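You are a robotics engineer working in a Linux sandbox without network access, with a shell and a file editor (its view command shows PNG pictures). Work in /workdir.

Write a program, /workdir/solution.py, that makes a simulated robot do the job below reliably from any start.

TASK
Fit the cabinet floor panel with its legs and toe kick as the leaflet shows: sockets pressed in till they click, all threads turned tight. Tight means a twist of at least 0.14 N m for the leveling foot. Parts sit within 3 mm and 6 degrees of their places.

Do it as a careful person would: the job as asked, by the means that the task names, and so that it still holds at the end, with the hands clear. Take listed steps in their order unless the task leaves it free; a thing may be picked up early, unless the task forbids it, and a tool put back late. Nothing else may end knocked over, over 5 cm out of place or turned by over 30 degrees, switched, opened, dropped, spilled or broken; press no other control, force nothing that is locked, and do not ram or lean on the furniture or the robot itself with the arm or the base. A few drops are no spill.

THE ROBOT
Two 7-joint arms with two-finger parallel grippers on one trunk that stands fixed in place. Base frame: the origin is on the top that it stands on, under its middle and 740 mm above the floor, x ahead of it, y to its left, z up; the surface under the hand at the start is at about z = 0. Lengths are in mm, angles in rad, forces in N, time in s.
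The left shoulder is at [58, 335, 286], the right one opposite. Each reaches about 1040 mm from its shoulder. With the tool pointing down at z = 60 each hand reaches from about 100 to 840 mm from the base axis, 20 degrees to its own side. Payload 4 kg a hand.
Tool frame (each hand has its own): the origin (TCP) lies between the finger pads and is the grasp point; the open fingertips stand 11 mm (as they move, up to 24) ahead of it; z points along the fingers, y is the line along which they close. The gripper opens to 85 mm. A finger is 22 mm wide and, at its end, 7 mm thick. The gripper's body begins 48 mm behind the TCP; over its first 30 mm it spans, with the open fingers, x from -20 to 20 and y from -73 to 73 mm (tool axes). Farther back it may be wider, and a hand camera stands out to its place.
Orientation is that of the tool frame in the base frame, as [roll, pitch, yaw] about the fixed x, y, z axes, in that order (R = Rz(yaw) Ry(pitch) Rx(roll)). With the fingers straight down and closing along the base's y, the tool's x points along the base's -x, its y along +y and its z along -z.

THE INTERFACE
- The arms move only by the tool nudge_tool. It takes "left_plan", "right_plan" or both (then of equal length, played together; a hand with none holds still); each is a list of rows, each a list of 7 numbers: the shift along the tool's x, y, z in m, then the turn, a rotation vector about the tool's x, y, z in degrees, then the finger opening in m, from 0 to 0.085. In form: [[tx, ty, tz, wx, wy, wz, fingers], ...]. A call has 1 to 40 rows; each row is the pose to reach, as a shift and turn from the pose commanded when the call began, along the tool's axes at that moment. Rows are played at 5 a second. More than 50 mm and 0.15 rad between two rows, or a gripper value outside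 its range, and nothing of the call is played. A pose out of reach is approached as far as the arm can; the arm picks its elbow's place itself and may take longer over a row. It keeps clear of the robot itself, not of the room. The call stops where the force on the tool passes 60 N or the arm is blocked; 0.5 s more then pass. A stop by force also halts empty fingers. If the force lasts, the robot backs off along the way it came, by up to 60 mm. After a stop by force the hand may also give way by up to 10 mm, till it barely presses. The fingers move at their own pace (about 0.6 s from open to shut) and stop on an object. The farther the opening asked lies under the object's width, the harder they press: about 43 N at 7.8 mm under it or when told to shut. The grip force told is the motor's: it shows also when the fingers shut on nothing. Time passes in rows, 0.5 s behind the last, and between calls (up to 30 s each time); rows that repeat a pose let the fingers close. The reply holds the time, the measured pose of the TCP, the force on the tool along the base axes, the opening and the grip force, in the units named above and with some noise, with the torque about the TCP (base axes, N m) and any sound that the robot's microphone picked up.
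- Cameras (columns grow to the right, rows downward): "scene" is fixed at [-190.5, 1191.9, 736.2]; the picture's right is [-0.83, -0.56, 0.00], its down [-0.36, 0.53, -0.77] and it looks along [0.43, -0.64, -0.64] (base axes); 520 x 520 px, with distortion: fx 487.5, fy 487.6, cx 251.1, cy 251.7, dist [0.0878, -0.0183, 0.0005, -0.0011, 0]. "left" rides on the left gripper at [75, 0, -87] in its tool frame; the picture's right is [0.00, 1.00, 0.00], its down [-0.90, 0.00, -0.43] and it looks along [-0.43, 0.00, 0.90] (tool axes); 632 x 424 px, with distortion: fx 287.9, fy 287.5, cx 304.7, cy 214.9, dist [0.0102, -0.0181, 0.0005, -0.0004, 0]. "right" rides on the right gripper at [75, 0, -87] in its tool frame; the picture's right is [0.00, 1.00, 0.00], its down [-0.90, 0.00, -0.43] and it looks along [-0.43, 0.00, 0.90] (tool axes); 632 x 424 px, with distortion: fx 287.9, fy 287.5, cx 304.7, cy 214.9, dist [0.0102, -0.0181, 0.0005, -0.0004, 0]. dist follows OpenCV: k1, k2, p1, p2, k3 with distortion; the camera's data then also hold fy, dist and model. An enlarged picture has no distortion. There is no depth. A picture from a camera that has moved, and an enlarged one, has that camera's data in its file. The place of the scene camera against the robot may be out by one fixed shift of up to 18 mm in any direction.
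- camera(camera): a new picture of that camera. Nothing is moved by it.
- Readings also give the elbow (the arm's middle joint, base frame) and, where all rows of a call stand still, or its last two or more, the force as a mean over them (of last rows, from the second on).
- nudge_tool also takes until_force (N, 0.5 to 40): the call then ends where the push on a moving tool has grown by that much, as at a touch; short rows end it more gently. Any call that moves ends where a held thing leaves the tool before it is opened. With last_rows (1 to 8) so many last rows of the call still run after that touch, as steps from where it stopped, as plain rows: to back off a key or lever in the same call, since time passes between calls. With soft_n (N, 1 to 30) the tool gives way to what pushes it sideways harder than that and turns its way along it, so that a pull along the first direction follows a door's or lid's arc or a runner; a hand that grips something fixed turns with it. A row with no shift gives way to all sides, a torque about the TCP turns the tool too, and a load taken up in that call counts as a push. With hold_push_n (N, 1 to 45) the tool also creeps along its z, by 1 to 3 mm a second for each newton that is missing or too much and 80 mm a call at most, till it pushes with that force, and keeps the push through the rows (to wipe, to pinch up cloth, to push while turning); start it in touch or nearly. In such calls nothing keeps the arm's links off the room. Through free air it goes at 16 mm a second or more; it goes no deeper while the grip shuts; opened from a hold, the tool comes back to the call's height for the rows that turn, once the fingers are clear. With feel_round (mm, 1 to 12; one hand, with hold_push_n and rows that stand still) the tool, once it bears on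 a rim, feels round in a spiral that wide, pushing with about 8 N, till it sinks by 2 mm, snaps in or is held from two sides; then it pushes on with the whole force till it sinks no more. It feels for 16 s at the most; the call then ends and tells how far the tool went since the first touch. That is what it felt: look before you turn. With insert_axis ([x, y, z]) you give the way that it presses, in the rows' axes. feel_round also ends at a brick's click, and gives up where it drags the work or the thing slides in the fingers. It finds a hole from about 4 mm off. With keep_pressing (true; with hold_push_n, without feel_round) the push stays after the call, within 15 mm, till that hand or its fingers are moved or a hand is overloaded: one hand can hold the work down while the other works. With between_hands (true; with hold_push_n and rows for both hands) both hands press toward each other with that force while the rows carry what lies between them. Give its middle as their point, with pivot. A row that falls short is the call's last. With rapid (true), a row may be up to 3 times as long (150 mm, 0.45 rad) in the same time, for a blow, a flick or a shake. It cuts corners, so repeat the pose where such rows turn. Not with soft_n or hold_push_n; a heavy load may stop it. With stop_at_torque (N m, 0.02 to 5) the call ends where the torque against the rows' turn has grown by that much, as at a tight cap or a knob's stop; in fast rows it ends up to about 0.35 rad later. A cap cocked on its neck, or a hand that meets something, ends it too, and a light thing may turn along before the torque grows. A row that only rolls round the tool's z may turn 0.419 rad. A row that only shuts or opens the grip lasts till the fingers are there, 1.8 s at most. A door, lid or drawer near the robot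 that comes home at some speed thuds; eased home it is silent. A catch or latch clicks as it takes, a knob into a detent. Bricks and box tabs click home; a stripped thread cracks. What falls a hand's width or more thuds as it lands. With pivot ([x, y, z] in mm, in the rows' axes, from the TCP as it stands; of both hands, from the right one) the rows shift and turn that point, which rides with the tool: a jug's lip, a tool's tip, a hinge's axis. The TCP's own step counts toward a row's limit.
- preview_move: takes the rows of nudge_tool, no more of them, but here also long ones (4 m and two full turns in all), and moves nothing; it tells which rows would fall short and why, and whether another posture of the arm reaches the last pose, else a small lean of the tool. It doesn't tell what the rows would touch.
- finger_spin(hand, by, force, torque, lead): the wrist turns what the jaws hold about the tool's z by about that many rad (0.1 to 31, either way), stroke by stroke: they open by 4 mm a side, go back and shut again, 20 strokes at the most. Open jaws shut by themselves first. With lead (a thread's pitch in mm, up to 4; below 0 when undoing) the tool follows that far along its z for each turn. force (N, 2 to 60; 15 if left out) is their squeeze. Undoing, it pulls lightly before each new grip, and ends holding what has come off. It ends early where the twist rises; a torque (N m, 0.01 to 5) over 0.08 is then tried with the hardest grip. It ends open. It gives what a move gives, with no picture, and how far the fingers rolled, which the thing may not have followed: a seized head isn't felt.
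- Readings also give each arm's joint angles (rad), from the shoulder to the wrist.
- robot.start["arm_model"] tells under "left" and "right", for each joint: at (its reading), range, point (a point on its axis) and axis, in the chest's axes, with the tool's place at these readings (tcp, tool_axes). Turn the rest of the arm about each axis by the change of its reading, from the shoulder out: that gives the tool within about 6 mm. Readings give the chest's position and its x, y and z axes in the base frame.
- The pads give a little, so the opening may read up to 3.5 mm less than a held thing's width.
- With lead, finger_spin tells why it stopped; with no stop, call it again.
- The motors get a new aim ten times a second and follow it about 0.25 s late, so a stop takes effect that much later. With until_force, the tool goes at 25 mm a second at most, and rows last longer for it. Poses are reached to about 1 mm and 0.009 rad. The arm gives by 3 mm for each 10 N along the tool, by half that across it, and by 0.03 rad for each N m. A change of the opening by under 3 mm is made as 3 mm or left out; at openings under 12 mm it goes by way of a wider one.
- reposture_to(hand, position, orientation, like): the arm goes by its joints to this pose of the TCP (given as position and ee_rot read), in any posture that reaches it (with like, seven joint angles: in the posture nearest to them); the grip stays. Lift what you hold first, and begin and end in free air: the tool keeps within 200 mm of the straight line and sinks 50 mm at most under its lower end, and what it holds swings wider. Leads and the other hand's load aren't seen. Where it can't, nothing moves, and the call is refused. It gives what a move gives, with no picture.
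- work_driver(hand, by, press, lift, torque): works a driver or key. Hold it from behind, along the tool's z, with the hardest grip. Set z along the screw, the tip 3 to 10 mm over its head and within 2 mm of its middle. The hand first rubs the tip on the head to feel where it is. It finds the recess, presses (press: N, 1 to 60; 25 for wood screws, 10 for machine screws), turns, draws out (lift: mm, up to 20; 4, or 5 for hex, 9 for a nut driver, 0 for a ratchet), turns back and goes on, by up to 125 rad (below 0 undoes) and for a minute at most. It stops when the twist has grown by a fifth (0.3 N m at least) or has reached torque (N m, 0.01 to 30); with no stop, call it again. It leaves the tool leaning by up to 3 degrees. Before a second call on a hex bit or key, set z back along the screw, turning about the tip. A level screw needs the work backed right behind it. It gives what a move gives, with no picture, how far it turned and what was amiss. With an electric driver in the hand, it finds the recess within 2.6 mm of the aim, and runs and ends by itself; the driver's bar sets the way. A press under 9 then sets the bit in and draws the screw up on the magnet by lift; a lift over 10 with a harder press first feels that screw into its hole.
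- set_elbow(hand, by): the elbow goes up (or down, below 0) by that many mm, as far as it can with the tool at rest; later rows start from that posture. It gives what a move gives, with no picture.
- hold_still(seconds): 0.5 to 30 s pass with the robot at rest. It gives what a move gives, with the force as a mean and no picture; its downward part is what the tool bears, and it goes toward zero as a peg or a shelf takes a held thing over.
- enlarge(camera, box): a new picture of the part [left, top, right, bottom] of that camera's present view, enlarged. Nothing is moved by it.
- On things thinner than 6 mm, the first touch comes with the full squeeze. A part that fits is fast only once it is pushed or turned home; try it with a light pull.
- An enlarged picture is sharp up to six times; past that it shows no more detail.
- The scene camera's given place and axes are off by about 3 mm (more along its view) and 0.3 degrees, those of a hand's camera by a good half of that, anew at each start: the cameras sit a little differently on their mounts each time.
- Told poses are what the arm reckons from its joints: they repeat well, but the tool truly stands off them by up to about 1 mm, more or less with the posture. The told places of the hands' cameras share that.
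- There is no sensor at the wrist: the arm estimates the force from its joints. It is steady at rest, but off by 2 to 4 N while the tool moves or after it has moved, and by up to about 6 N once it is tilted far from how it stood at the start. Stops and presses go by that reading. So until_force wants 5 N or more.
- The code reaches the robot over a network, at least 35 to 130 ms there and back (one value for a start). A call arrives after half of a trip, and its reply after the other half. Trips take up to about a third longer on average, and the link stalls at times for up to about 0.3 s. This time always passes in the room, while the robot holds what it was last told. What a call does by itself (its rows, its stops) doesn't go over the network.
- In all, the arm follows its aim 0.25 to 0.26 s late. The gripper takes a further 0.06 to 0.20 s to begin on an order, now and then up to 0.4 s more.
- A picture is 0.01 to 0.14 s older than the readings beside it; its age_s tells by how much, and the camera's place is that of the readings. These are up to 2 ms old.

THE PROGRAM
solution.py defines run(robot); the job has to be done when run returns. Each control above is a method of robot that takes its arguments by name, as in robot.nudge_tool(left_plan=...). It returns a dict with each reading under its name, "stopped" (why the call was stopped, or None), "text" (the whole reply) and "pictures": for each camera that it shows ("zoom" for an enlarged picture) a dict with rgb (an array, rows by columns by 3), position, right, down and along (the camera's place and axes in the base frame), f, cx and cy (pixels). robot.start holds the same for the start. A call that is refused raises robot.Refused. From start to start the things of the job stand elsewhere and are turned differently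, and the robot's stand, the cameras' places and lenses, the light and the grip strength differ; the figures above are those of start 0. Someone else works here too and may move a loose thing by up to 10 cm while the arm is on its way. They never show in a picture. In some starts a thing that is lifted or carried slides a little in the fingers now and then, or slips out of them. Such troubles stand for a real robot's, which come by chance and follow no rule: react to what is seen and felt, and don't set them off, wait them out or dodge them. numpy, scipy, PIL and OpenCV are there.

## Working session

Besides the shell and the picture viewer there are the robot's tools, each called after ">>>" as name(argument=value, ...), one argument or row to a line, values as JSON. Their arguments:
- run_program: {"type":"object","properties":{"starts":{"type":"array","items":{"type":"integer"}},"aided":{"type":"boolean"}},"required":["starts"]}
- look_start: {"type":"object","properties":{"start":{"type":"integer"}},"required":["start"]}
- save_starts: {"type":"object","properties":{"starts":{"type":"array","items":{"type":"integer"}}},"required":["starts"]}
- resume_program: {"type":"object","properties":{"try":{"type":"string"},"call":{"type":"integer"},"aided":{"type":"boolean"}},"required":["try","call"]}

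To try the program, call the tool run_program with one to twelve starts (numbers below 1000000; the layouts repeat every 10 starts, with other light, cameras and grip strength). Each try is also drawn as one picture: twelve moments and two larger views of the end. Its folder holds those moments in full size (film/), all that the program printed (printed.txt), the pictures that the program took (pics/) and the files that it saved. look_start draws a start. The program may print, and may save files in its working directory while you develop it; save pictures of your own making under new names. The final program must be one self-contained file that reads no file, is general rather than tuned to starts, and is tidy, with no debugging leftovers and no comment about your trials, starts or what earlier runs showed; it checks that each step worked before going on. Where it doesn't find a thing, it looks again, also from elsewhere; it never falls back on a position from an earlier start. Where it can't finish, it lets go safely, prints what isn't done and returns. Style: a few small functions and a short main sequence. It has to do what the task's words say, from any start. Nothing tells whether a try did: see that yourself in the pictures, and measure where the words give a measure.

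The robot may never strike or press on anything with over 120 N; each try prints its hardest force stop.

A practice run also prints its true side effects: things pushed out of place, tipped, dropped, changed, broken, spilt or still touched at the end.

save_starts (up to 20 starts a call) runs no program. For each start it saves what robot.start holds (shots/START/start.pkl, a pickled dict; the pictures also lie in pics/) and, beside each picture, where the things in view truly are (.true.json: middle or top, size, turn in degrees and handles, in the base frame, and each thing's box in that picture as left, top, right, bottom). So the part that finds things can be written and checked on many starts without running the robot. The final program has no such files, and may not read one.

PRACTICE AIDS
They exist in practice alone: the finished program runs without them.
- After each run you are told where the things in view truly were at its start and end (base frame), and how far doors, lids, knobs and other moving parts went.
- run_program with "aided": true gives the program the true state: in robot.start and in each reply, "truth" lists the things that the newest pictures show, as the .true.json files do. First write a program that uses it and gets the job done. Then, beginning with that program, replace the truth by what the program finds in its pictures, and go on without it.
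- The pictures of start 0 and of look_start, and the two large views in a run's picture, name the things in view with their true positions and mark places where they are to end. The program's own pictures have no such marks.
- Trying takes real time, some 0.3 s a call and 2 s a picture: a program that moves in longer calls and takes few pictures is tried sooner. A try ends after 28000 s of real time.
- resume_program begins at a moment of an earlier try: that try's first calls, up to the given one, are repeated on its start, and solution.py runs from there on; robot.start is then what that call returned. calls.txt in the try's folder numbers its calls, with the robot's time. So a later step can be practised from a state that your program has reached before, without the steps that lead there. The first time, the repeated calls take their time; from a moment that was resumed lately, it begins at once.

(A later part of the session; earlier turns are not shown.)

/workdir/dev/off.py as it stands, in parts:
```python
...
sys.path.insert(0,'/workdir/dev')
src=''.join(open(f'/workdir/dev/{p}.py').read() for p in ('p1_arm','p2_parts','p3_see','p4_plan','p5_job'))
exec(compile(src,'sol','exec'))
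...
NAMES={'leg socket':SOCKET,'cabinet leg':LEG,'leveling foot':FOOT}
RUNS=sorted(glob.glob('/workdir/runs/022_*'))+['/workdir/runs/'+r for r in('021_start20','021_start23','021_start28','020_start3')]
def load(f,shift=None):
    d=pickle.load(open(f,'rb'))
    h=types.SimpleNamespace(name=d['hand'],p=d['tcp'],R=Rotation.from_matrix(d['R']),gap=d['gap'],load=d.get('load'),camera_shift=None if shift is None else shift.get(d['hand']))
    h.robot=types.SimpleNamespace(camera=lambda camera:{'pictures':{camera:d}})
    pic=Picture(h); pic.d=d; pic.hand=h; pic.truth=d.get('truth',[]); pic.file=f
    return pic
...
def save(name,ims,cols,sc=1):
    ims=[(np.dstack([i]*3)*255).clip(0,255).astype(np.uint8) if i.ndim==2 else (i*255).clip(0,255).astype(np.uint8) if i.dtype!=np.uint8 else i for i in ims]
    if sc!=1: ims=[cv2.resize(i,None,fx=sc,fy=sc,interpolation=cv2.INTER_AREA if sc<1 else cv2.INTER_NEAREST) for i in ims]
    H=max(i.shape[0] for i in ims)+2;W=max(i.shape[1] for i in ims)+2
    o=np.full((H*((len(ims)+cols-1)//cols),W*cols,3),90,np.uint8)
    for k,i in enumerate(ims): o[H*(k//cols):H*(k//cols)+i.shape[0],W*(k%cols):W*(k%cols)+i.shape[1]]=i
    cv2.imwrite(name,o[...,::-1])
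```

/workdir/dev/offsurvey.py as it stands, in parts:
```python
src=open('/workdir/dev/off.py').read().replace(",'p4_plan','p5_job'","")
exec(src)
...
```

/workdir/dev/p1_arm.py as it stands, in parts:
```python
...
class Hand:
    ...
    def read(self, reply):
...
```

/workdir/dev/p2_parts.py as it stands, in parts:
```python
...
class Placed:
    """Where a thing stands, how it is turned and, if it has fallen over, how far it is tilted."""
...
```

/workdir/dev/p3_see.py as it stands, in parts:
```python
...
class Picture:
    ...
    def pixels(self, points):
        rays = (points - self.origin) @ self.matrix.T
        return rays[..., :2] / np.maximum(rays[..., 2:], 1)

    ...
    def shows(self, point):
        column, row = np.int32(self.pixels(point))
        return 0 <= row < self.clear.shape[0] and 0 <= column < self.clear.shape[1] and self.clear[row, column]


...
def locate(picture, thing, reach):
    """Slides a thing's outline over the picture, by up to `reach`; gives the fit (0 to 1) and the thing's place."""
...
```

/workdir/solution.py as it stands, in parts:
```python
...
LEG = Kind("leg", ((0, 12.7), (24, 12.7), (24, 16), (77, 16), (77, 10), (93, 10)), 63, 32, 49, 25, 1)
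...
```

View /workdir/m.png

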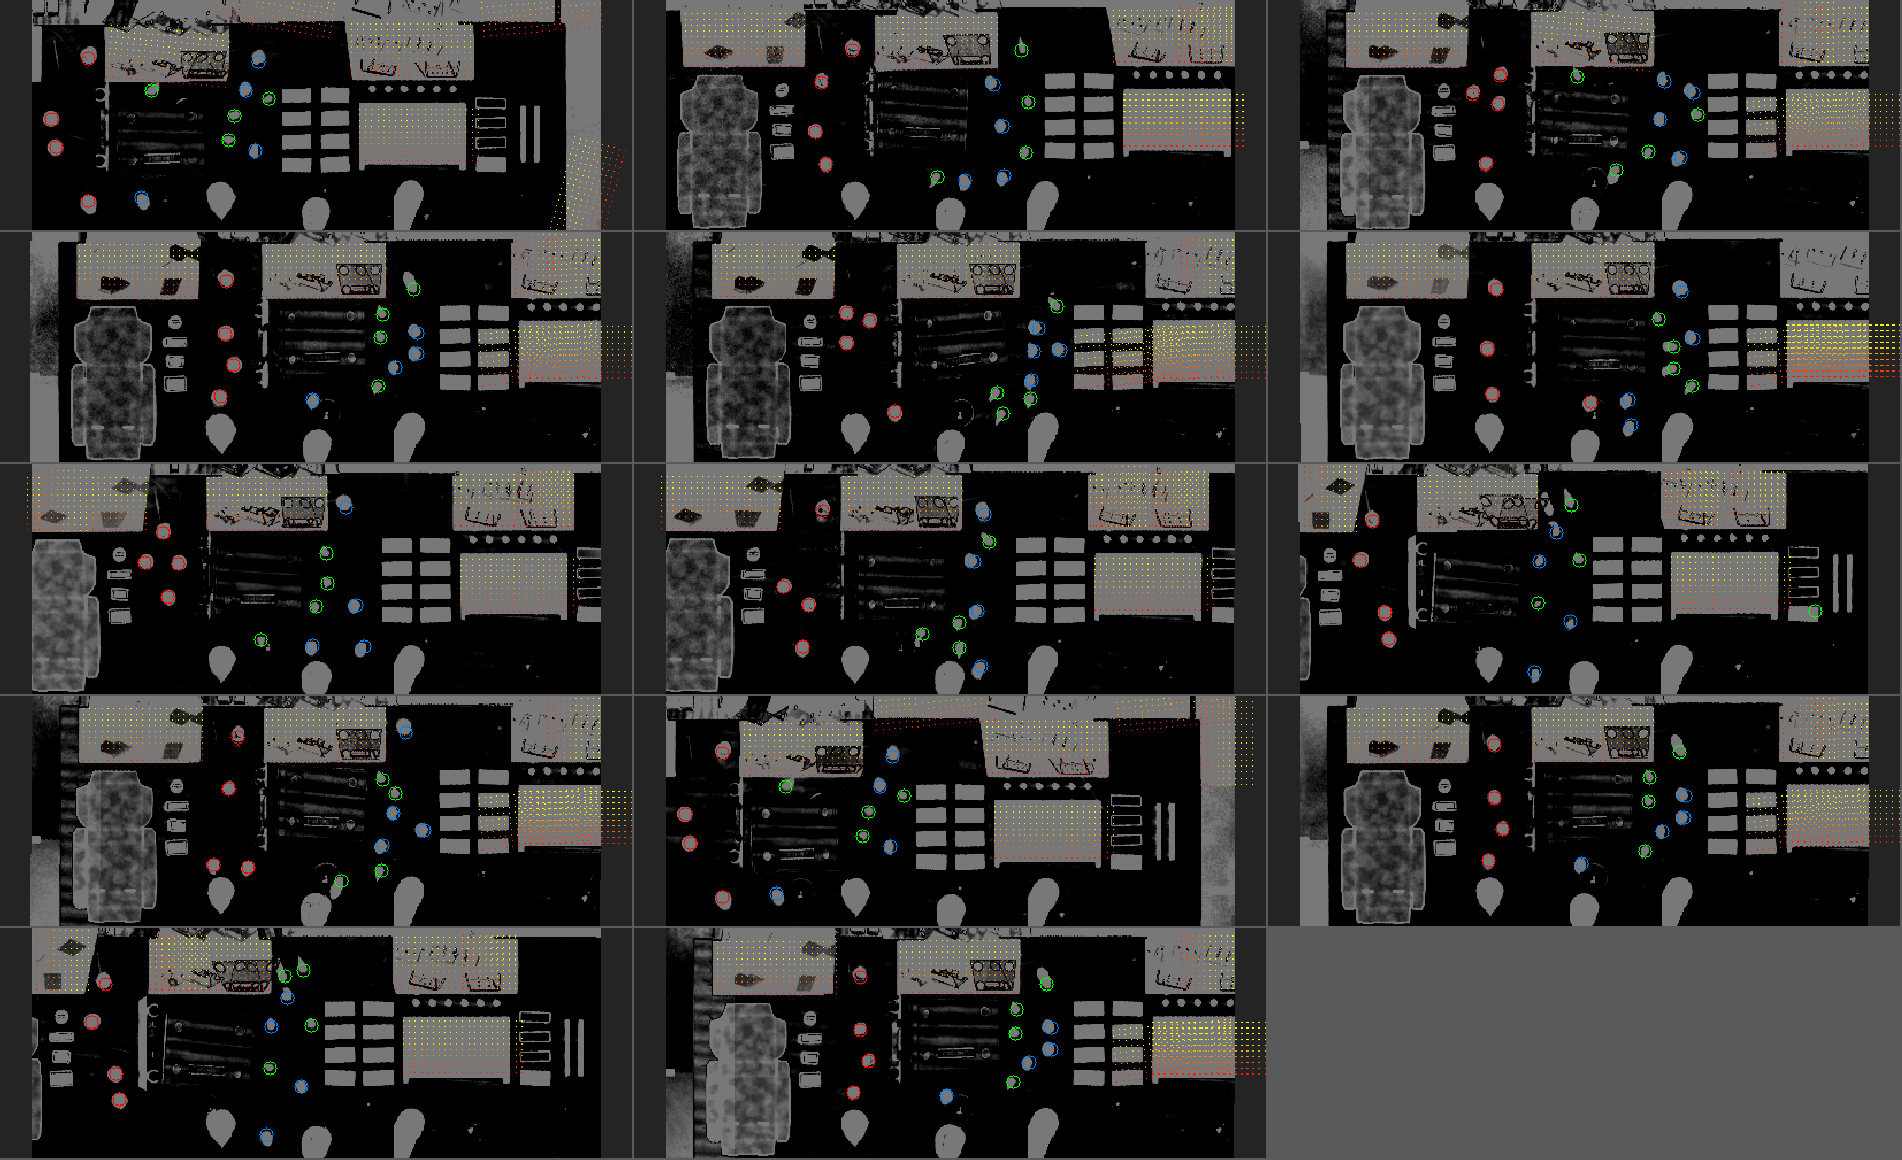

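```bash
cd /workdir; cat dev/p3_see.py; cat > /tmp/t3.py <<'E'
src=open('/workdir/dev/off.py').read().replace(",'p4_plan','p5_job'","")
exec(src)
ims=[]
def crop(p,P,col,half=50):
    u,v=p.pixels(np.array(P,float)); 
    a=cv2.getRectSubPix(p.d['rgb'],(2*half,2*half),(u,v)); b=cv2.getRectSubPix(p.maps[col]*p.clear,(2*half,2*half),(u,v))
    return [cv2.resize(a,(200,200),interpolation=cv2.INTER_CUBIC),cv2.resize(b,(200,200))]
for run,th,col,half in (('022_start38',Placed(np.array([570.,117,0]),0,LEG),'grey',45),('021_start28',Placed(np.array([570.,117,0]),0,LEG),'grey',45),('021_start28',Placed(np.array([335.,608.3,0]),180,KICK),'slate',130),('022_start38',Placed(np.array([335.,608.3,0]),180,KICK),'slate',130)):
    ps=[load(f) for f in sorted(glob.glob(f'/workdir/runs/{run}/d*_survey.pkl'))[:8]]
    vs=sorted((p for p in ps if p.shows(th.p)),key=lambda v:norm(v.origin-th.p))[:4]
    row=[]
    for v in vs:
        row+=crop(v,th.p+[0,0,45],col,half); f,q=locate(v,th,10); f2,_=locate(v,replace(th,yaw=th.yaw+180),10)
        print(run,th.kind.name,v.origin.round(),f'{f:.2f} {f2:.2f}',(q.p-th.p)[:2])
    ims+=row+[np.zeros((200,200))]*(8-len(row))
save('/workdir/m.png',ims,8)
E
python /tmp/t3.py
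```

```text
# ---------------------------------------------------------------- seeing

def ramp(values, low, high):
    return np.clip((values - low) / (high - low), 0, 1)


def colour_maps(rgb):
    """For each colour of the job, how well every pixel fits it; all is measured against the wooden top."""
    colour = np.log(cv2.GaussianBlur(rgb.astype(np.float32), (0, 0), 0.7) + 4)
    warmth = colour[..., 0] - colour[..., 2]
    wood = (0.33 < warmth) & (warmth < 0.85) & (colour[..., 1] > np.median(colour[..., 1]))
    red, light, blue = np.moveaxis(colour - np.median(colour[wood], axis=0), -1, 0)
    cool, green = blue - red, light - red
    neutral = ramp(green, 0.5, 0.35) * ramp(cool, 0.95, 0.75)
    dull = ramp(1.5 * cool - light, 0.4, 1.1)
    return {"black": dull * ramp(light, -0.25, -0.6) * ramp(cool, 1.2, 0.9) + ramp(light, -1.4, -2.2),
            "grey": ramp(cool, 0.15, 0.4) * ramp(light, -1.0, -0.55) * ramp(light, 0.5, 0.3) * neutral,
            "slate": dull * ramp(light, 0.0, -0.25) * ramp(green, 0.8, 0.6),
            "blue": ramp(cool, 0.6, 1.0) * ramp(light, -0.9, -0.6) * ramp(green - cool, -0.1, -0.3),
            "paper": ramp(abs(cool), 0.08, 0.2) * ramp(cool, 1.3, 1.0),
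            "shade": -2 * light}


class Picture:
    """What a hand's camera sees now."""

    def __init__(self, hand):
        data = hand.robot.camera(camera=hand.name)["pictures"][hand.name]
        lens = np.array([[data["f"], 0, data["cx"]], [0, data["fy"], data["cy"]], [0, 0, 1]])
        self.focus, self.matrix = data["f"], lens @ np.array([data["right"], data["down"], data["along"]])
        self.origin = data["position"] + hand.R.apply(np.zeros(3) if hand.camera_shift is None else hand.camera_shift)
        self.maps = colour_maps(cv2.undistort(data["rgb"], lens, np.array(data["dist"])))
        hidden = np.zeros(data["rgb"].shape[:2], np.uint8)
        hidden[-35:] = 1
        inner, tip = hand.gap / 2, 26 - hand.gap ** 2 / 550
        finger = np.vstack([block((-12, inner, tip), (12, inner + 12, tip)), block((-22, inner, -48), (22, 90, -48))])
        for side in (-1, 1):
            outline = self.pixels(hand.p + hand.R.apply(finger * [1, side, 1]))
            cv2.fillConvexPoly(hidden, cv2.convexHull(np.int32(outline)), 1)
        self.clear = np.float32(ndimage.binary_erosion(hidden == 0, iterations=6))
        self.R = hand.R

    def pixels(self, points):
        rays = (points - self.origin) @ self.matrix.T
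        return rays[..., :2] / np.maximum(rays[..., 2:], 1)

    def point(self, pixel, z):
        """What the pixel shows at height z."""
        ray = np.linalg.solve(self.matrix, [*pixel, 1])
        return self.origin + ray * (z - self.origin[2]) / ray[2]

    def shows(self, point):
        column, row = np.int32(self.pixels(point))
        return 0 <= row < self.clear.shape[0] and 0 <= column < self.clear.shape[1] and self.clear[row, column]


def silhouette(picture, thing, border):
    """How the thing would look in the picture, and the corner of that patch."""
    outlines = [(picture.pixels(thing.point(piece)), 1.0) for piece in thing.kind.pieces]
    if thing.kind.bore is not None and not thing.tilt:
        outlines.append((picture.pixels(thing.point(thing.kind.bore)), 1.8))
    extent = np.clip(np.vstack([outline for outline, _ in outlines]), -50, np.add(picture.clear.shape[::-1], 50))
    corner = np.floor(extent.min(0)) - border
    width, height = np.int32(extent.max(0) + border + 1 - corner)
    patch = np.zeros((4 * height, 4 * width), np.float32)
    for outline, shade in outlines:
        cv2.fillConvexPoly(patch, cv2.convexHull(np.int32(4 * (outline - corner) + 2)), shade)
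    return cv2.resize(patch, (width, height), interpolation=cv2.INTER_AREA), corner


def slopes(image, blur):
    return np.dstack(np.gradient(cv2.GaussianBlur(image, (0, 0), blur)))


def summit(values):
    """The place of the highest value, to a fraction of a step."""
    top = np.array(np.unravel_index(values.argmax(), values.shape))
    near = np.abs(np.indices(values.shape).T - top).max(-1).T < 5
    return np.array(ndimage.center_of_mass(near * (np.maximum(values - 0.85 * values.max(), 0) + 1e-9)))


def locate(picture, thing, reach):
    """Slides a thing's outline over the picture, by up to `reach`; gives the fit (0 to 1) and the thing's place."""
    middle = thing.point(np.vstack(thing.kind.pieces)).mean(0)
    scale = picture.focus / norm(middle - picture.origin)
    blur, margin = max(1.0, 1.1 * scale), int(reach * scale) + 3
    patch, corner = silhouette(picture, thing, int(3 * blur + 1))
    size = np.add(patch.shape[::-1], 2 * margin)
    image, clear = (cv2.getRectSubPix(whole, size, corner - margin + (size - 1) / 2)
                    for whole in (picture.maps[thing.kind.colour], picture.clear))
    outline, edges = slopes(patch, blur), slopes(image, blur) * clear[..., None]
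    fits = cv2.matchTemplate(edges, outline, cv2.TM_CCORR)
    best = summit(fits)
    under = tuple(slice(start, start + length) for start, length in zip(np.int32(best + 0.5), patch.shape))
    wanted = (outline ** 2).sum(-1)
    wanted = max((wanted * clear[under]).sum(), 0.4 * wanted.sum(), 1e-6)
    found = (edges[under] ** 2)[cv2.GaussianBlur(patch, (0, 0), blur) > 0.03].sum()
    moved = picture.point(picture.pixels(middle) + best[::-1] - margin, middle[2]) - middle
    return fits.max() / np.sqrt(wanted * (found + 0.1 * wanted)), replace(thing, p=thing.p + moved)


def best(results):
    return max(results, key=lambda result: result[0], default=(0, None))


def confirm(pictures, thing, reach):
    """Locates a thing in the nearest pictures that show it; the fit counts only as far as they agree."""
    views = sorted((view for view in pictures if view.shows(thing.p)), key=lambda view: norm(view.origin - thing.p))[:3]
    if not views:
        return 0, thing
    for reach in (reach, 2):
        found = sorted((locate(view, thing, reach) for view in views), key=lambda result: -result[0])[:2]
        thing = replace(thing, p=np.mean([seen.p for _, seen in found], axis=0))
    return np.mean([fit for fit, _ in found]), thing


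def refine(pictures, thing, reach):
    """As confirm, and finds the yaw too where the thing shows one."""
    fit, thing = confirm(pictures, thing, reach)
    for step in (8, 4, 2, 1, 0.5) if thing.kind is KICK or thing.tilt % 180 else ():
        turned = [confirm(pictures, replace(thing, yaw=thing.yaw + by), reach) for by in (-step, step)]
        fit, thing = best([(fit, thing)] + turned)
    return fit, thing


CELL = 4.0
GROUND = np.stack(np.meshgrid(np.arange(-60, 740, CELL), np.arange(-1100, 1100, CELL), 0, indexing="ij"), -1)[:, :, 0]
STEEP_ROWS = 280  # the part of a picture that looks nearly straight down
GOOD_FIT = 0.45


def from_above(pictures, colour, heights):
    """Per picture and height, that colour's map laid over the ground, masked where it does not show."""
    layers = []
    for picture, z in product(pictures, heights):
        image = np.where(picture.clear, np.minimum(picture.maps[colour], 1), np.nan)[:STEEP_ROWS]
        where = np.float32(picture.pixels(GROUND + z * UP))
        layers.append(cv2.remap(image, where, None, cv2.INTER_NEAREST, borderValue=np.nan))
    return np.ma.masked_invalid(layers)


def spots(plan, length, width, count, least=0.15):
    """The places and yaws at which a patch of that size stands out most from what is around it."""
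    half = int((length / 2 + 30) / CELL)
    x, y = np.mgrid[-half:half + 1, -half:half + 1] * CELL
    yaws, contrasts = range(0, 180 if length > width else 1, 5), []
    for yaw in yaws:
        offset = (x + 1j * y) * np.exp(-1j * np.radians(yaw))
        outside = np.maximum(abs(offset.real) - length / 2, abs(offset.imag) - width / 2)
        patch, ring = outside <= 0, abs(outside - 20) < 8
        contrasts.append(cv2.filter2D(plan.filled(0), -1, patch / patch.sum() - ring / ring.sum()))
    contrast = np.max(contrasts, axis=0)
    peaks = np.argwhere((contrast == ndimage.maximum_filter(contrast, int(max(width, 36) / CELL))) & (contrast > least))
    peaks = sorted(map(tuple, peaks), key=lambda peak: -contrast[peak])[:count]
    return [(GROUND[peak], yaws[np.argmax([layer[peak] for layer in contrasts])]) for peak in peaks]


def fit_panel(job, pictures, guess, reach):
    """Fits the hole pattern; gives how many holes agree, where they are, and the camera's error."""
    seen = []
    for picture, hole in product(pictures, range(4)):
        station = job.station(hole, guess.point(HOLES[hole]))
        if picture.shows(station.p):
            fit, found = locate(picture, station, reach)
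            seen += [(hole, picture, found.p)] * int(fit > GOOD_FIT)

    def misses(x):
        holes, errors = Placed(at_height(x, 0), x[2]).point(HOLES), [x[3:] / 20]
        for hole, picture, p in seen:
            shift, ray = picture.R.apply(x[3:]), p - picture.origin
            errors.append(at_height(p + shift - ray * shift[2] / ray[2], 0) - holes[hole])
        return np.concatenate(errors)

    x = least_squares(misses, [*guess.p[:2], guess.yaw, 0, 0, 0], loss="soft_l1").x
    agreeing = {hole for (hole, _, _), miss in zip(seen, misses(x).reshape(-1, 3)[1:]) if norm(miss) < 4}
    return len(agreeing), Placed(at_height(x, 0), x[2]).point(HOLES), x[3:]


def find_panel(job, pictures):
    guesses = [] if job.holes is None else [job.panel]
    for (p, yaw), flip in product(spots(from_above(pictures, "blue", [PANEL_TOP]).mean(0), 130, 30, 8), (0, 180)):
        guesses.append(Placed(p - turn(yaw + flip).apply(LABEL), yaw + flip))
    count, holes, _ = best([(0, None, None)] + [fit_panel(job, pictures, guess, 18) for guess in guesses])
    return holes if count >= 3 else None


def find_leaflets(pictures):
    """The leaflets on their stands, which lean away from the robot, as columns."""
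    depths, widths = (grid.ravel() for grid in np.mgrid[-91:97:20, -205:206:20.5])
    found = [columns(p + turn((yaw % 180) - 90).apply(np.column_stack([depths, widths, 0 * depths])), 7,
                     np.minimum(190 + 1.8 * depths, 265))
             for p, yaw in spots(from_above(pictures, "paper", [3]).min(0), 420, 193, 6, 0.3)]
    return np.vstack([np.zeros((0, 4))] + found)


def find_kick(pictures):
    plan = from_above(pictures, "slate", [25, 55, 85]).min(0)
    guesses = [Placed(p + KICK_IN_STAND * UP, yaw + flip, KICK)
               for p, yaw in spots(plan, 300, 12, 3) for flip in (0, 180)]
    fit, kick = best(refine(pictures, guess, 20) for guess in guesses)
    return kick if fit > GOOD_FIT else None


def poses(job, kind, p):
    """The ways in which a part of that kind may rest at p."""
    return [Placed(p, yaw, kind, tilt) for tilt in (kind.tilts if kind in job.upset else [0])
            for yaw in range(0, 360 if tilt % 180 else 1, 20)]


def find_parts(job, pictures):
    """The parts that are still to be fitted; a dropped one may lie on its side, or already in its place."""
    taken = np.vstack([job.leaflets, ROBOT_COLUMNS, columns(job.holes, 25, 0)])
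    groups = [[Placed(at_height(job.holes[i], kind.seat), kind=kind)] for kind in job.upset for i in job.open_holes(kind)]
    for colour, heights, size in (("black", [15, 28], 40), ("grey", [25, 50, 80], 20)):
        for p, _ in spots(from_above(pictures, colour, heights).mean(0), size, size, 40):
            if (norm(taken[:, :2] - p[:2], axis=1) - taken[:, 2]).min() > 10:
                groups.append([pose for kind in KINDS if kind.colour == colour and job.wanted(kind)
                               for pose in poses(job, kind, job.ground(p))])
    results = [best(confirm(pictures, pose, 25) for pose in group) for group in groups if group]
    parts = []
    for fit, part in sorted(results, key=lambda result: -result[0]):
        DEBUG.append((fit, part))
        room = sum(other.kind is part.kind for other in parts) < job.wanted(part.kind)
        if fit > GOOD_FIT and room and all(norm((part.p - other.p)[:2]) > 28 for other in parts):
            parts.append(refine(pictures, part, 5)[1])
    return parts
DEBUG = []
022_start38 leg [330.  59. 487.] 0.75 0.75 [3.27 3.49]
022_start38 leg [330. 661. 486.] 0.70 0.70 [  3.99 -16.24]
021_start28 leg [330.  60. 486.] 0.72 0.72 [-3.02 -2.62]
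021_start28 leg [330. 661. 486.] 0.74 0.74 [  9.3  -13.66]
021_start28 toe kick [330. 661. 486.] 0.75 0.56 [2.34 2.02]
021_start28 toe kick [330. 901. 486.] 0.71 0.60 [1.82 3.91]
021_start28 toe kick [330.  60. 486.] 0.70 0.70 [-0.67 -9.3 ]
022_start38 toe kick [330. 661. 486.] 0.76 0.56 [-5.41 -1.21]
022_start38 toe kick [330. 901. 487.] 0.77 0.67 [-4.92 -1.56]
022_start38 toe kick [330.  59. 487.] 0.75 0.75 [1.26 4.35]
```

View /workdir/m.png

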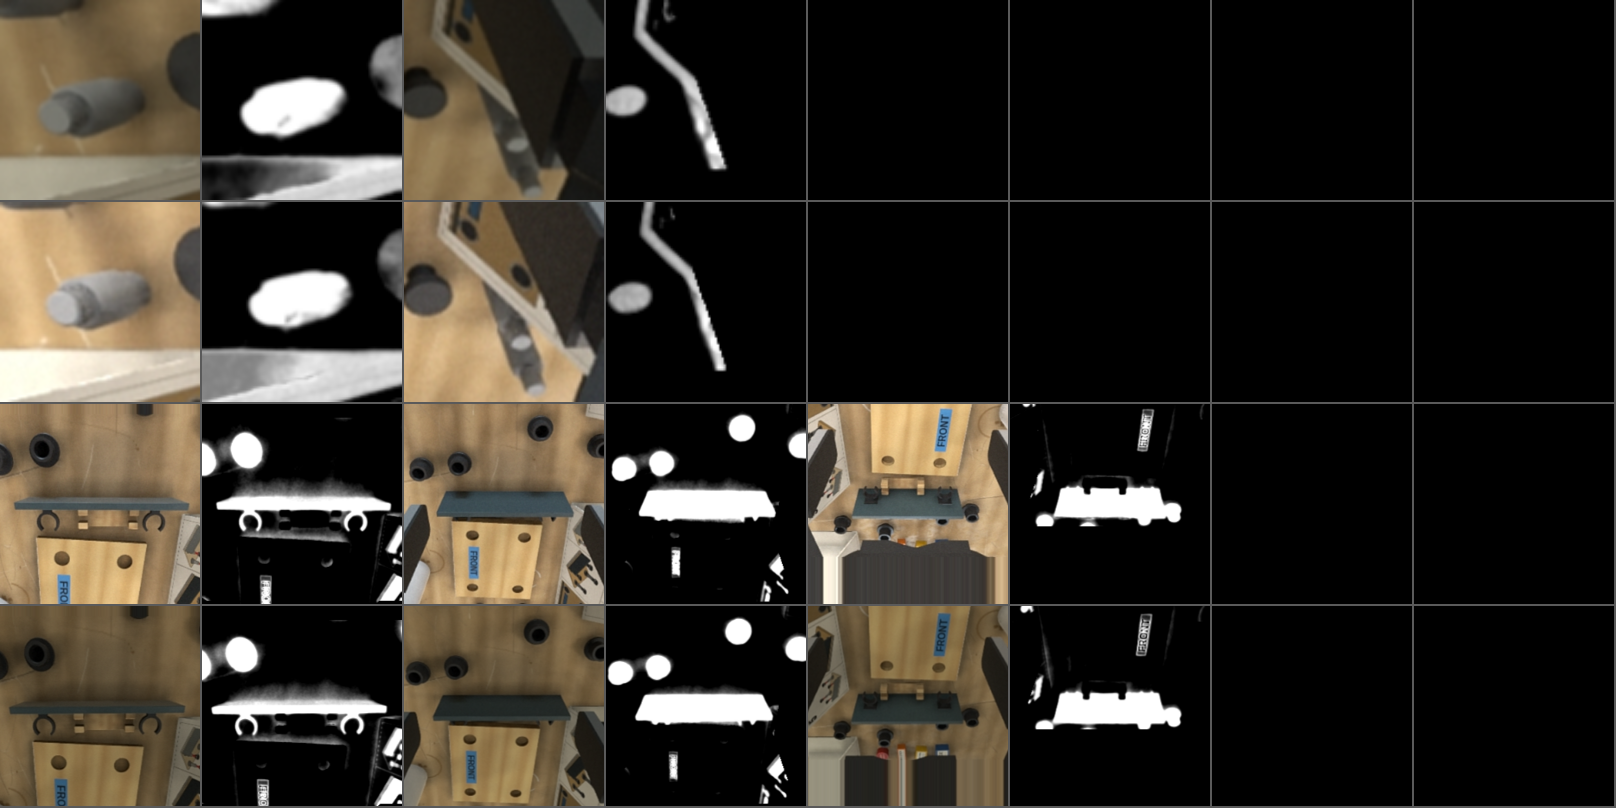

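```bash
cd /workdir/dev && ls -la && cat build.sh && cat p1_arm.py
```

```text
total 104
drwxr-xr-x 2 agent agent  4096 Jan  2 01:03 .
drwxr-xr-x 7 agent agent  4096 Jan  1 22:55 ..
-rw-r--r-- 1 agent agent  3579 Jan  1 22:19 base.py
-rwxr-xr-x 1 agent agent   451 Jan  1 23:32 build.sh
-rw-r--r-- 1 agent agent   490 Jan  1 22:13 mont.py
-rw-r--r-- 1 agent agent  1654 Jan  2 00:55 off.py
-rw-r--r-- 1 agent agent  2025 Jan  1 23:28 offplan.py
-rw-r--r-- 1 agent agent  2276 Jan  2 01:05 offsurvey.py
-rw-r--r-- 1 agent agent  7434 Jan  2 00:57 p1_arm.py
-rw-r--r-- 1 agent agent  6152 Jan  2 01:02 p2_parts.py
-rw-r--r-- 1 agent agent 12096 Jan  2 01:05 p3_see.py
-rw-r--r-- 1 agent agent  5122 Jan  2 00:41 p3_stub.py
-rw-r--r-- 1 agent agent  6377 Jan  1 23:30 p4_plan.py
-rw-r--r-- 1 agent agent  7048 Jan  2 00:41 p5_job.py
-rw-r--r-- 1 agent agent  2136 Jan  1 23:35 p9_log.py
-rw-r--r-- 1 agent agent  1341 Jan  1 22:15 rect.py
-rw-r--r-- 1 agent agent   674 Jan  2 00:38 showpk.py
-rw-r--r-- 1 agent agent  2131 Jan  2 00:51 stats.py
-rw-r--r-- 1 agent agent   780 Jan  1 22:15 t1.py
#!/bin/bash
cd /workdir
case $1 in
 stub) cat dev/p1_arm.py dev/p2_parts.py dev/p3_stub.py dev/p4_plan.py dev/p5_job.py dev/p9_log.py > solution.py;;
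 dev) cat dev/p1_arm.py dev/p2_parts.py dev/p3_see.py dev/p4_plan.py dev/p5_job.py dev/p9_log.py > solution.py;;
 final) cat dev/p1_arm.py dev/p2_parts.py dev/p3_see.py dev/p4_plan.py dev/p5_job.py > solution.py;;
esac
python -c "import ast;ast.parse(open('solution.py').read())" && wc -l solution.py
"""Fits a cabinet floor panel with its sockets, legs, toe kick and leveling feet.

Lengths are in mm and angles in degrees, in the robot's base frame, unless a name says otherwise.
"""
from dataclasses import dataclass, field, replace
from itertools import product

import cv2
import numpy as np
from numpy.linalg import norm
from scipy import ndimage
from scipy.optimize import least_squares, linear_sum_assignment
from scipy.spatial.transform import Rotation

UP = np.array([0.0, 0.0, 1.0])


class Retry(Exception):
    """A step did not work out; the job goes on from a fresh look."""


class GiveUp(Exception):
    """The job cannot be finished."""


def turn(yaw):
    return Rotation.from_euler("z", yaw, degrees=True)


def down(yaw, lean=0.0):
    """Fingers down, closing level; a positive lean tips the wrist away from the camera."""
    return Rotation.from_euler("ZY", np.stack(np.broadcast_arrays(yaw, 180.0 + lean), -1), degrees=True)


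def bearing(vector):
    return np.degrees(np.arctan2(vector[1], vector[0]))


def at_height(point, z):
    return np.array([point[0], point[1], z], float)


# ---------------------------------------------------------------- the arms

SHOULDER = np.array([60.0, 330.0, 286.0])
UPPER_ARM, FOREARM, WRIST = 421.0, 314.5, 309.5
SPAN = (256.0, 724.0)  # usable distance from shoulder to wrist
PINCH = 12.0  # parts are held this far ahead of the TCP
FLIP = Rotation.from_euler("z", np.pi)


class Hand:
    """One arm with its gripper and camera."""

    def __init__(self, robot, name):
        self.robot, self.name = robot, name
        self.side = 1 if name == "left" else -1
        self.shoulder = SHOULDER * [1, self.side, 1]
        self.signs = np.array([-self.side, 1, self.side, 1, self.side, 1, self.side])
        self.opening = 85.0
        self.load = None  # what is held, as balls (x, y, z, radius) in the tool frame
        self.camera_shift = None  # the camera's mounting error in the tool frame, once measured
        self.parked = False
        self.clicked = False
        self.read(robot.start)

    def read(self, reply):
        self.p = np.array(reply[f"{self.name}_position"], float)
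        self.R = Rotation.from_euler("xyz", reply[f"{self.name}_ee_rot"])
        self.q = np.array(reply[f"{self.name}_joint angles"], float)
        self.gap = reply[f"{self.name}_finger_gap"]
        self.push = reply[f"{self.name}_wrist_force"][2]
        self.text = reply.get("text", "")
        self.stopped = reply.get("stopped")
        self.clicked |= "snap" in self.text
        if self.load is not None and "left the tool" in self.text:
            self.load = None
            raise Retry("the part slipped out of the fingers")

    def play(self, shifts, turns, **options):
        rows = [[*map(float, s / 1000), *map(float, t), self.opening / 1000] for s, t in zip(shifts, turns)]
        self.parked = False
        self.read(self.robot.nudge_tool(**{f"{self.name}_plan": rows}, **options))

    def move(self, p=None, R=None, opening=None, step=40.0, **options):
        """Goes in a straight line, by `step` a row."""
        shift = np.zeros(3) if p is None else self.R.inv().apply(p - self.p)
        spin = np.zeros(3) if R is None else (self.R.inv() * R).as_rotvec(degrees=True)
        self.opening = self.opening if opening is None else float(opening)
        rows = int(np.clip(np.ceil(max(norm(shift) / step, norm(spin) / 8)), 1, 40))
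        share = np.arange(1, rows + 1)[:, None] / rows
        self.play(share * shift, share * spin, **options)

    def press(self, force, rows, **options):
        """Pushes straight down on the spot."""
        still = np.zeros((rows, 3))
        self.play(still, still, hold_push_n=force, insert_axis=self.R.inv().apply(-UP).tolist(), **options)

    def jump(self, p, R):
        """Goes by the joints, into the elbow-up posture."""
        self.parked = False
        try:
            self.read(self.robot.reposture_to(hand=self.name, position=p.tolist(), like=self.joints(p, R).tolist(),
                                              orientation=R.as_euler("xyz").tolist()))
        except self.robot.Refused as refusal:
            raise Retry(f"the {self.name} arm found no way: {refusal}") from None

    def wrist(self, p, R):
        return p - WRIST * R.apply(UP) - self.shoulder

    def joints(self, p, R):
        """Elbow-up joint angles (rad) for one pose or many."""
        w = self.wrist(p, R)
        span = norm(w, axis=-1)
        swing = np.arctan2(w[..., 1], w[..., 0])
        bend = np.arccos(np.clip((span ** 2 - UPPER_ARM ** 2 - FOREARM ** 2) / (2 * UPPER_ARM * FOREARM), -1, 1))
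        lift = np.arccos(w[..., 2] / span) - np.arctan2(FOREARM * np.sin(bend), UPPER_ARM + FOREARM * np.cos(bend))
        m = (Rotation.from_euler("ZY", np.stack([swing, lift + bend], -1)).inv() * R * FLIP).as_matrix()
        wrist = (np.arctan2(m[..., 1, 2], m[..., 0, 2]), np.arccos(np.clip(m[..., 2, 2], -1, 1)),
                 np.arctan2(m[..., 2, 1], -m[..., 2, 0]))
        return np.stack([swing, lift, 0 * lift, bend, *wrist], -1) * self.signs

    def poses(self, q):
        """Tool poses for rows of joint angles."""
        q = q * self.signs
        upper = Rotation.from_euler("ZY", q[:, 0:2])
        fore = upper * Rotation.from_euler("ZY", q[:, 2:4])
        tool = fore * Rotation.from_euler("ZYZ", q[:, 4:7]) * FLIP
        return self.shoulder + UPPER_ARM * upper.apply(UP) + FOREARM * fore.apply(UP) + WRIST * tool.apply(UP), tool

    def strain(self, p, R):
        """How awkward poses are for this arm; infinite out of reach."""
        w, q = self.wrist(p, R), np.abs(self.joints(p, R))
        span = norm(w, axis=-1)
        fine = ((SPAN[0] < span) & (span < SPAN[1]) & (norm(w[..., :2], axis=-1) > 160) & (q[..., 0] < 2.4)
                & (q[..., 4] < 1.6) & (0.2 < q[..., 5]) & (q[..., 5] < 1.95) & (q[..., 6] < 2.7))
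        return np.where(fine, q[..., 6] ** 2 + 3 * q[..., 4] ** 2 + np.maximum(0, span - 560) / 25, np.inf)

    def raised(self, p, R, level):
        """The point over p at that level or more, drawn toward the shoulder where it is too far."""
        p = at_height(p, max(p[2], level))
        w = self.wrist(p, R)
        reach = np.sqrt(SPAN[1] ** 2 - w[2] ** 2)
        return p - at_height(w, 0) * max(0, 1 - reach / norm(w[:2]))

    def hull(self, opening):
        """The hand as balls (x, y, z, radius) in the tool frame."""
        fingers = [(0, s * y, z, r) for s in (-1, 1)
                   for y, z, r in ((opening / 2 + 2, 9, 11), (opening / 2 + 7, -16, 14), (50, -56, 22))]
        body = [(0, 0, -75, 36), (0, 0, -125, 45), (0, 0, -185, 50), (0, 0, -250, 50), (0, 0, -310, 50)]
        return np.array(fingers + body + [(80, 0, -98, 28), (55, 0, -170, 35)], float)


def clearance(balls, p, R, columns):
    """For each pose, the least distance from the tool's balls to upright columns (x, y, radius, top)."""
    centres = np.reshape(p, (-1, 1, 3)) + balls[:, :3] @ R.as_matrix().reshape(-1, 3, 3).transpose(0, 2, 1)
    columns = columns[norm(columns[:, None, :2] - np.reshape(p, (-1, 3))[:, :2], axis=-1).min(1) < 400]
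    beside = norm(centres[:, :, None, :2] - columns[:, :2], axis=-1) - columns[:, 2]
    above = centres[:, :, None, 2] - columns[:, 3]
    distance = np.hypot(np.maximum(beside, 0), np.maximum(above, 0)).min(2, initial=400)
    return (np.minimum(distance, centres[:, :, 2] + 20) - balls[:, 3]).min(1)
```

```bash
cd /workdir/dev && cat p2_parts.py
```

```text
# ---------------------------------------------------------------- the parts

def rod(radius, bottom, top):
    """Points on both rims of an upright cylinder."""
    angles = np.linspace(0, 2 * np.pi, 32, endpoint=False)
    return np.array([(radius * np.cos(a), radius * np.sin(a), z) for z in (bottom, top) for a in angles])


def block(low, high):
    return np.array(list(product(*zip(low, high))), float)


@dataclass(eq=False)
class Shape:
    """How a thing looks: its colour and its convex pieces, with the origin in the middle of its underside."""
    name: str
    colour: str
    pieces: list
    bore: np.ndarray = None  # the rim of a deep hole in its top


class Kind(Shape):
    """A round part."""

    def __init__(self, name, colour, steps, grip, waist, rim, seat, tilts, bore=None):
        super().__init__(name, colour, [rod(*step) for step in steps], bore)
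        self.steps = steps  # (radius, bottom, top) of each cylinder
        self.hold, self.width = grip  # the height at which it is gripped, and its width there
        self.waist, self.girth = waist  # the same when it has fallen over
        self.rim, self.seat = rim, seat  # the height of its bottom on the rim of its place, and in it
        self.tilts = tilts  # the ways it can come to rest


SOCKET = Kind("socket", "black", [(17.5, 0, 12), (28, 12, 18), (19.3, 18, 41)], grip=(31, 38.5), waist=(15, 56),
              rim=19, seat=8, tilts=(0, 109, 180), bore=rod(13, 41, 41))
LEG = Kind("leg", "grey", [(12.7, 0, 24), (16, 24, 77), (10, 77, 93)], grip=(63, 32), waist=(56, 32),
           rim=49, seat=25, tilts=(0, 90))
FOOT = Kind("foot", "black", [(16, 0, 20), (25, 20, 32)], grip=(25, 50), waist=(25, 50),
            rim=118, seat=113, tilts=(0, 66, 90, 180))
KINDS = (SOCKET, LEG, FOOT)
FOOT_TRAVEL, FOOT_TOP, PITCH = 14.0, 131.5, 3.5

# The panel's y runs from its front to its back; the first two holes are the front ones.
PANEL_TOP, PANEL_HALF, LABEL = 19.0, np.array([150.0, 120]), np.array([0.0, -62, 0])
HOLES = np.array([[-105.0, -66, 0], [105, -66, 0], [-105, 76, 0], [105, 76, 0]])
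HOLE = Shape("hole", "shade", [rod(17.7, 0, 0)])

# The toe kick's x runs along the board, its y toward the clips.
KICK_THICKNESS, KICK_TOP, KICK_HOLD, KICK_IN_STAND = 12.0, 92.0, 72.0, 3.0
KICK_EDGE = np.linspace([-145, 0, 0], [145, 0, 0], 15)
CLIPS = np.array([[-105.0, 38, 0], [105, 38, 0]])
CLIP_ARCS = [rod(2.3, 40, 52) + clip + turn(a).apply([0, -18.7, 0]) for clip in CLIPS for a in range(-120, 121, 15)]
KICK = Shape("toe kick", "slate", [block((-150, -6, 0), (150, 6, KICK_TOP))]
             + [np.vstack(pair) for i, pair in enumerate(zip(CLIP_ARCS, CLIP_ARCS[1:])) if i != 16])


@dataclass(eq=False)
class Placed:
    """Where a thing stands, how it is turned and, if it has fallen over, how far it is tilted."""
    p: np.ndarray
    yaw: float = 0.0
    kind: Shape = None
    tilt: float = 0.0

    def point(self, local):
        if self.tilt:
            tip = Rotation.from_euler("y", self.tilt, degrees=True)
            body = tip.apply(np.vstack(self.kind.pieces))
            local = tip.apply(local) - [body[:, 0].mean(), 0, body[:, 2].min()]
        return self.p + turn(self.yaw).apply(local)


def columns(points, radius, top):
    points = np.reshape(points, (-1, 3))
    return np.column_stack([points[:, :2], np.broadcast_to(radius, len(points)), np.broadcast_to(top, len(points))])


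ROBOT_COLUMNS = np.array([[60.0, 330, 48, 700], [60, -330, 48, 700], [0, 0, 62, 700]])


@dataclass
class Job:
    """What is known of the work top."""
    hands: list
    holes: np.ndarray = None  # where each hole was last seen
    kick: Placed = None
    loose: list = field(default_factory=list)
    vacant: list = field(default_factory=list)  # spots that parts were taken from
    leaflets: np.ndarray = None  # as columns
    stacks: list = field(default_factory=lambda: [0] * 4)  # how many parts each hole has
    tight: set = field(default_factory=set)
    kick_fitted: bool = False
    upset: set = field(default_factory=set)  # kinds of which a part may have fallen over

    @property
    def panel(self):
        seen, plan = ((points - points.mean(0)) @ [1, 1j, 0] for points in (self.holes, HOLES))
        yaw = np.angle(np.vdot(plan, seen), deg=True)
        return Placed(self.holes.mean(0) - turn(yaw).apply(HOLES.mean(0)), yaw)

    def wanted(self, kind):
        return sum(n <= KINDS.index(kind) for n in self.stacks)

    def open_holes(self, kind):
        return [i for i, n in enumerate(self.stacks) if n == KINDS.index(kind)]

    def station(self, hole, p):
        """What shows on top at a hole that lies at p."""
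        if not self.stacks[hole]:
            return Placed(at_height(p, PANEL_TOP), kind=HOLE)
        kind = KINDS[self.stacks[hole] - 1]
        return Placed(at_height(p, kind.seat - FOOT_TRAVEL * (hole in self.tight)), kind=kind)

    def ground(self, p):
        """The point under p on the panel or the work top."""
        panel = self.panel
        on_panel = all(abs(turn(-panel.yaw).apply(p - panel.p)[:2]) < PANEL_HALF)
        return at_height(p, PANEL_TOP * on_panel)

    def kick_place(self):
        return Placed(self.panel.point([0, HOLES[0, 1] - CLIPS[0, 1], PANEL_TOP]), self.panel.yaw, KICK)

    def obstacles(self, *leave_out):
        """All that stands up, as columns; things and hole numbers can be left out."""
        parts = [part for part in self.loose if part not in leave_out]
        parts += [Placed(at_height(self.holes[i], kind.seat), kind=kind)
                  for i, n in enumerate(self.stacks) if i not in leave_out for kind in KINDS[:n]]
        found = [ROBOT_COLUMNS, self.leaflets]
        found += [columns(part.point([0, 0, (bottom + top) / 2]), radius, part.point(piece)[:, 2].max())
                  for part in parts for (radius, bottom, top), piece in zip(part.kind.steps, part.kind.pieces)]
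        if self.kick is not None and self.kick not in leave_out:
            top = self.kick.p[2] + KICK_TOP
            found += [columns(self.kick.point(KICK_EDGE), 8, top), columns(self.kick.point(CLIPS), 21, top - 40)]
        return np.vstack(found)
```

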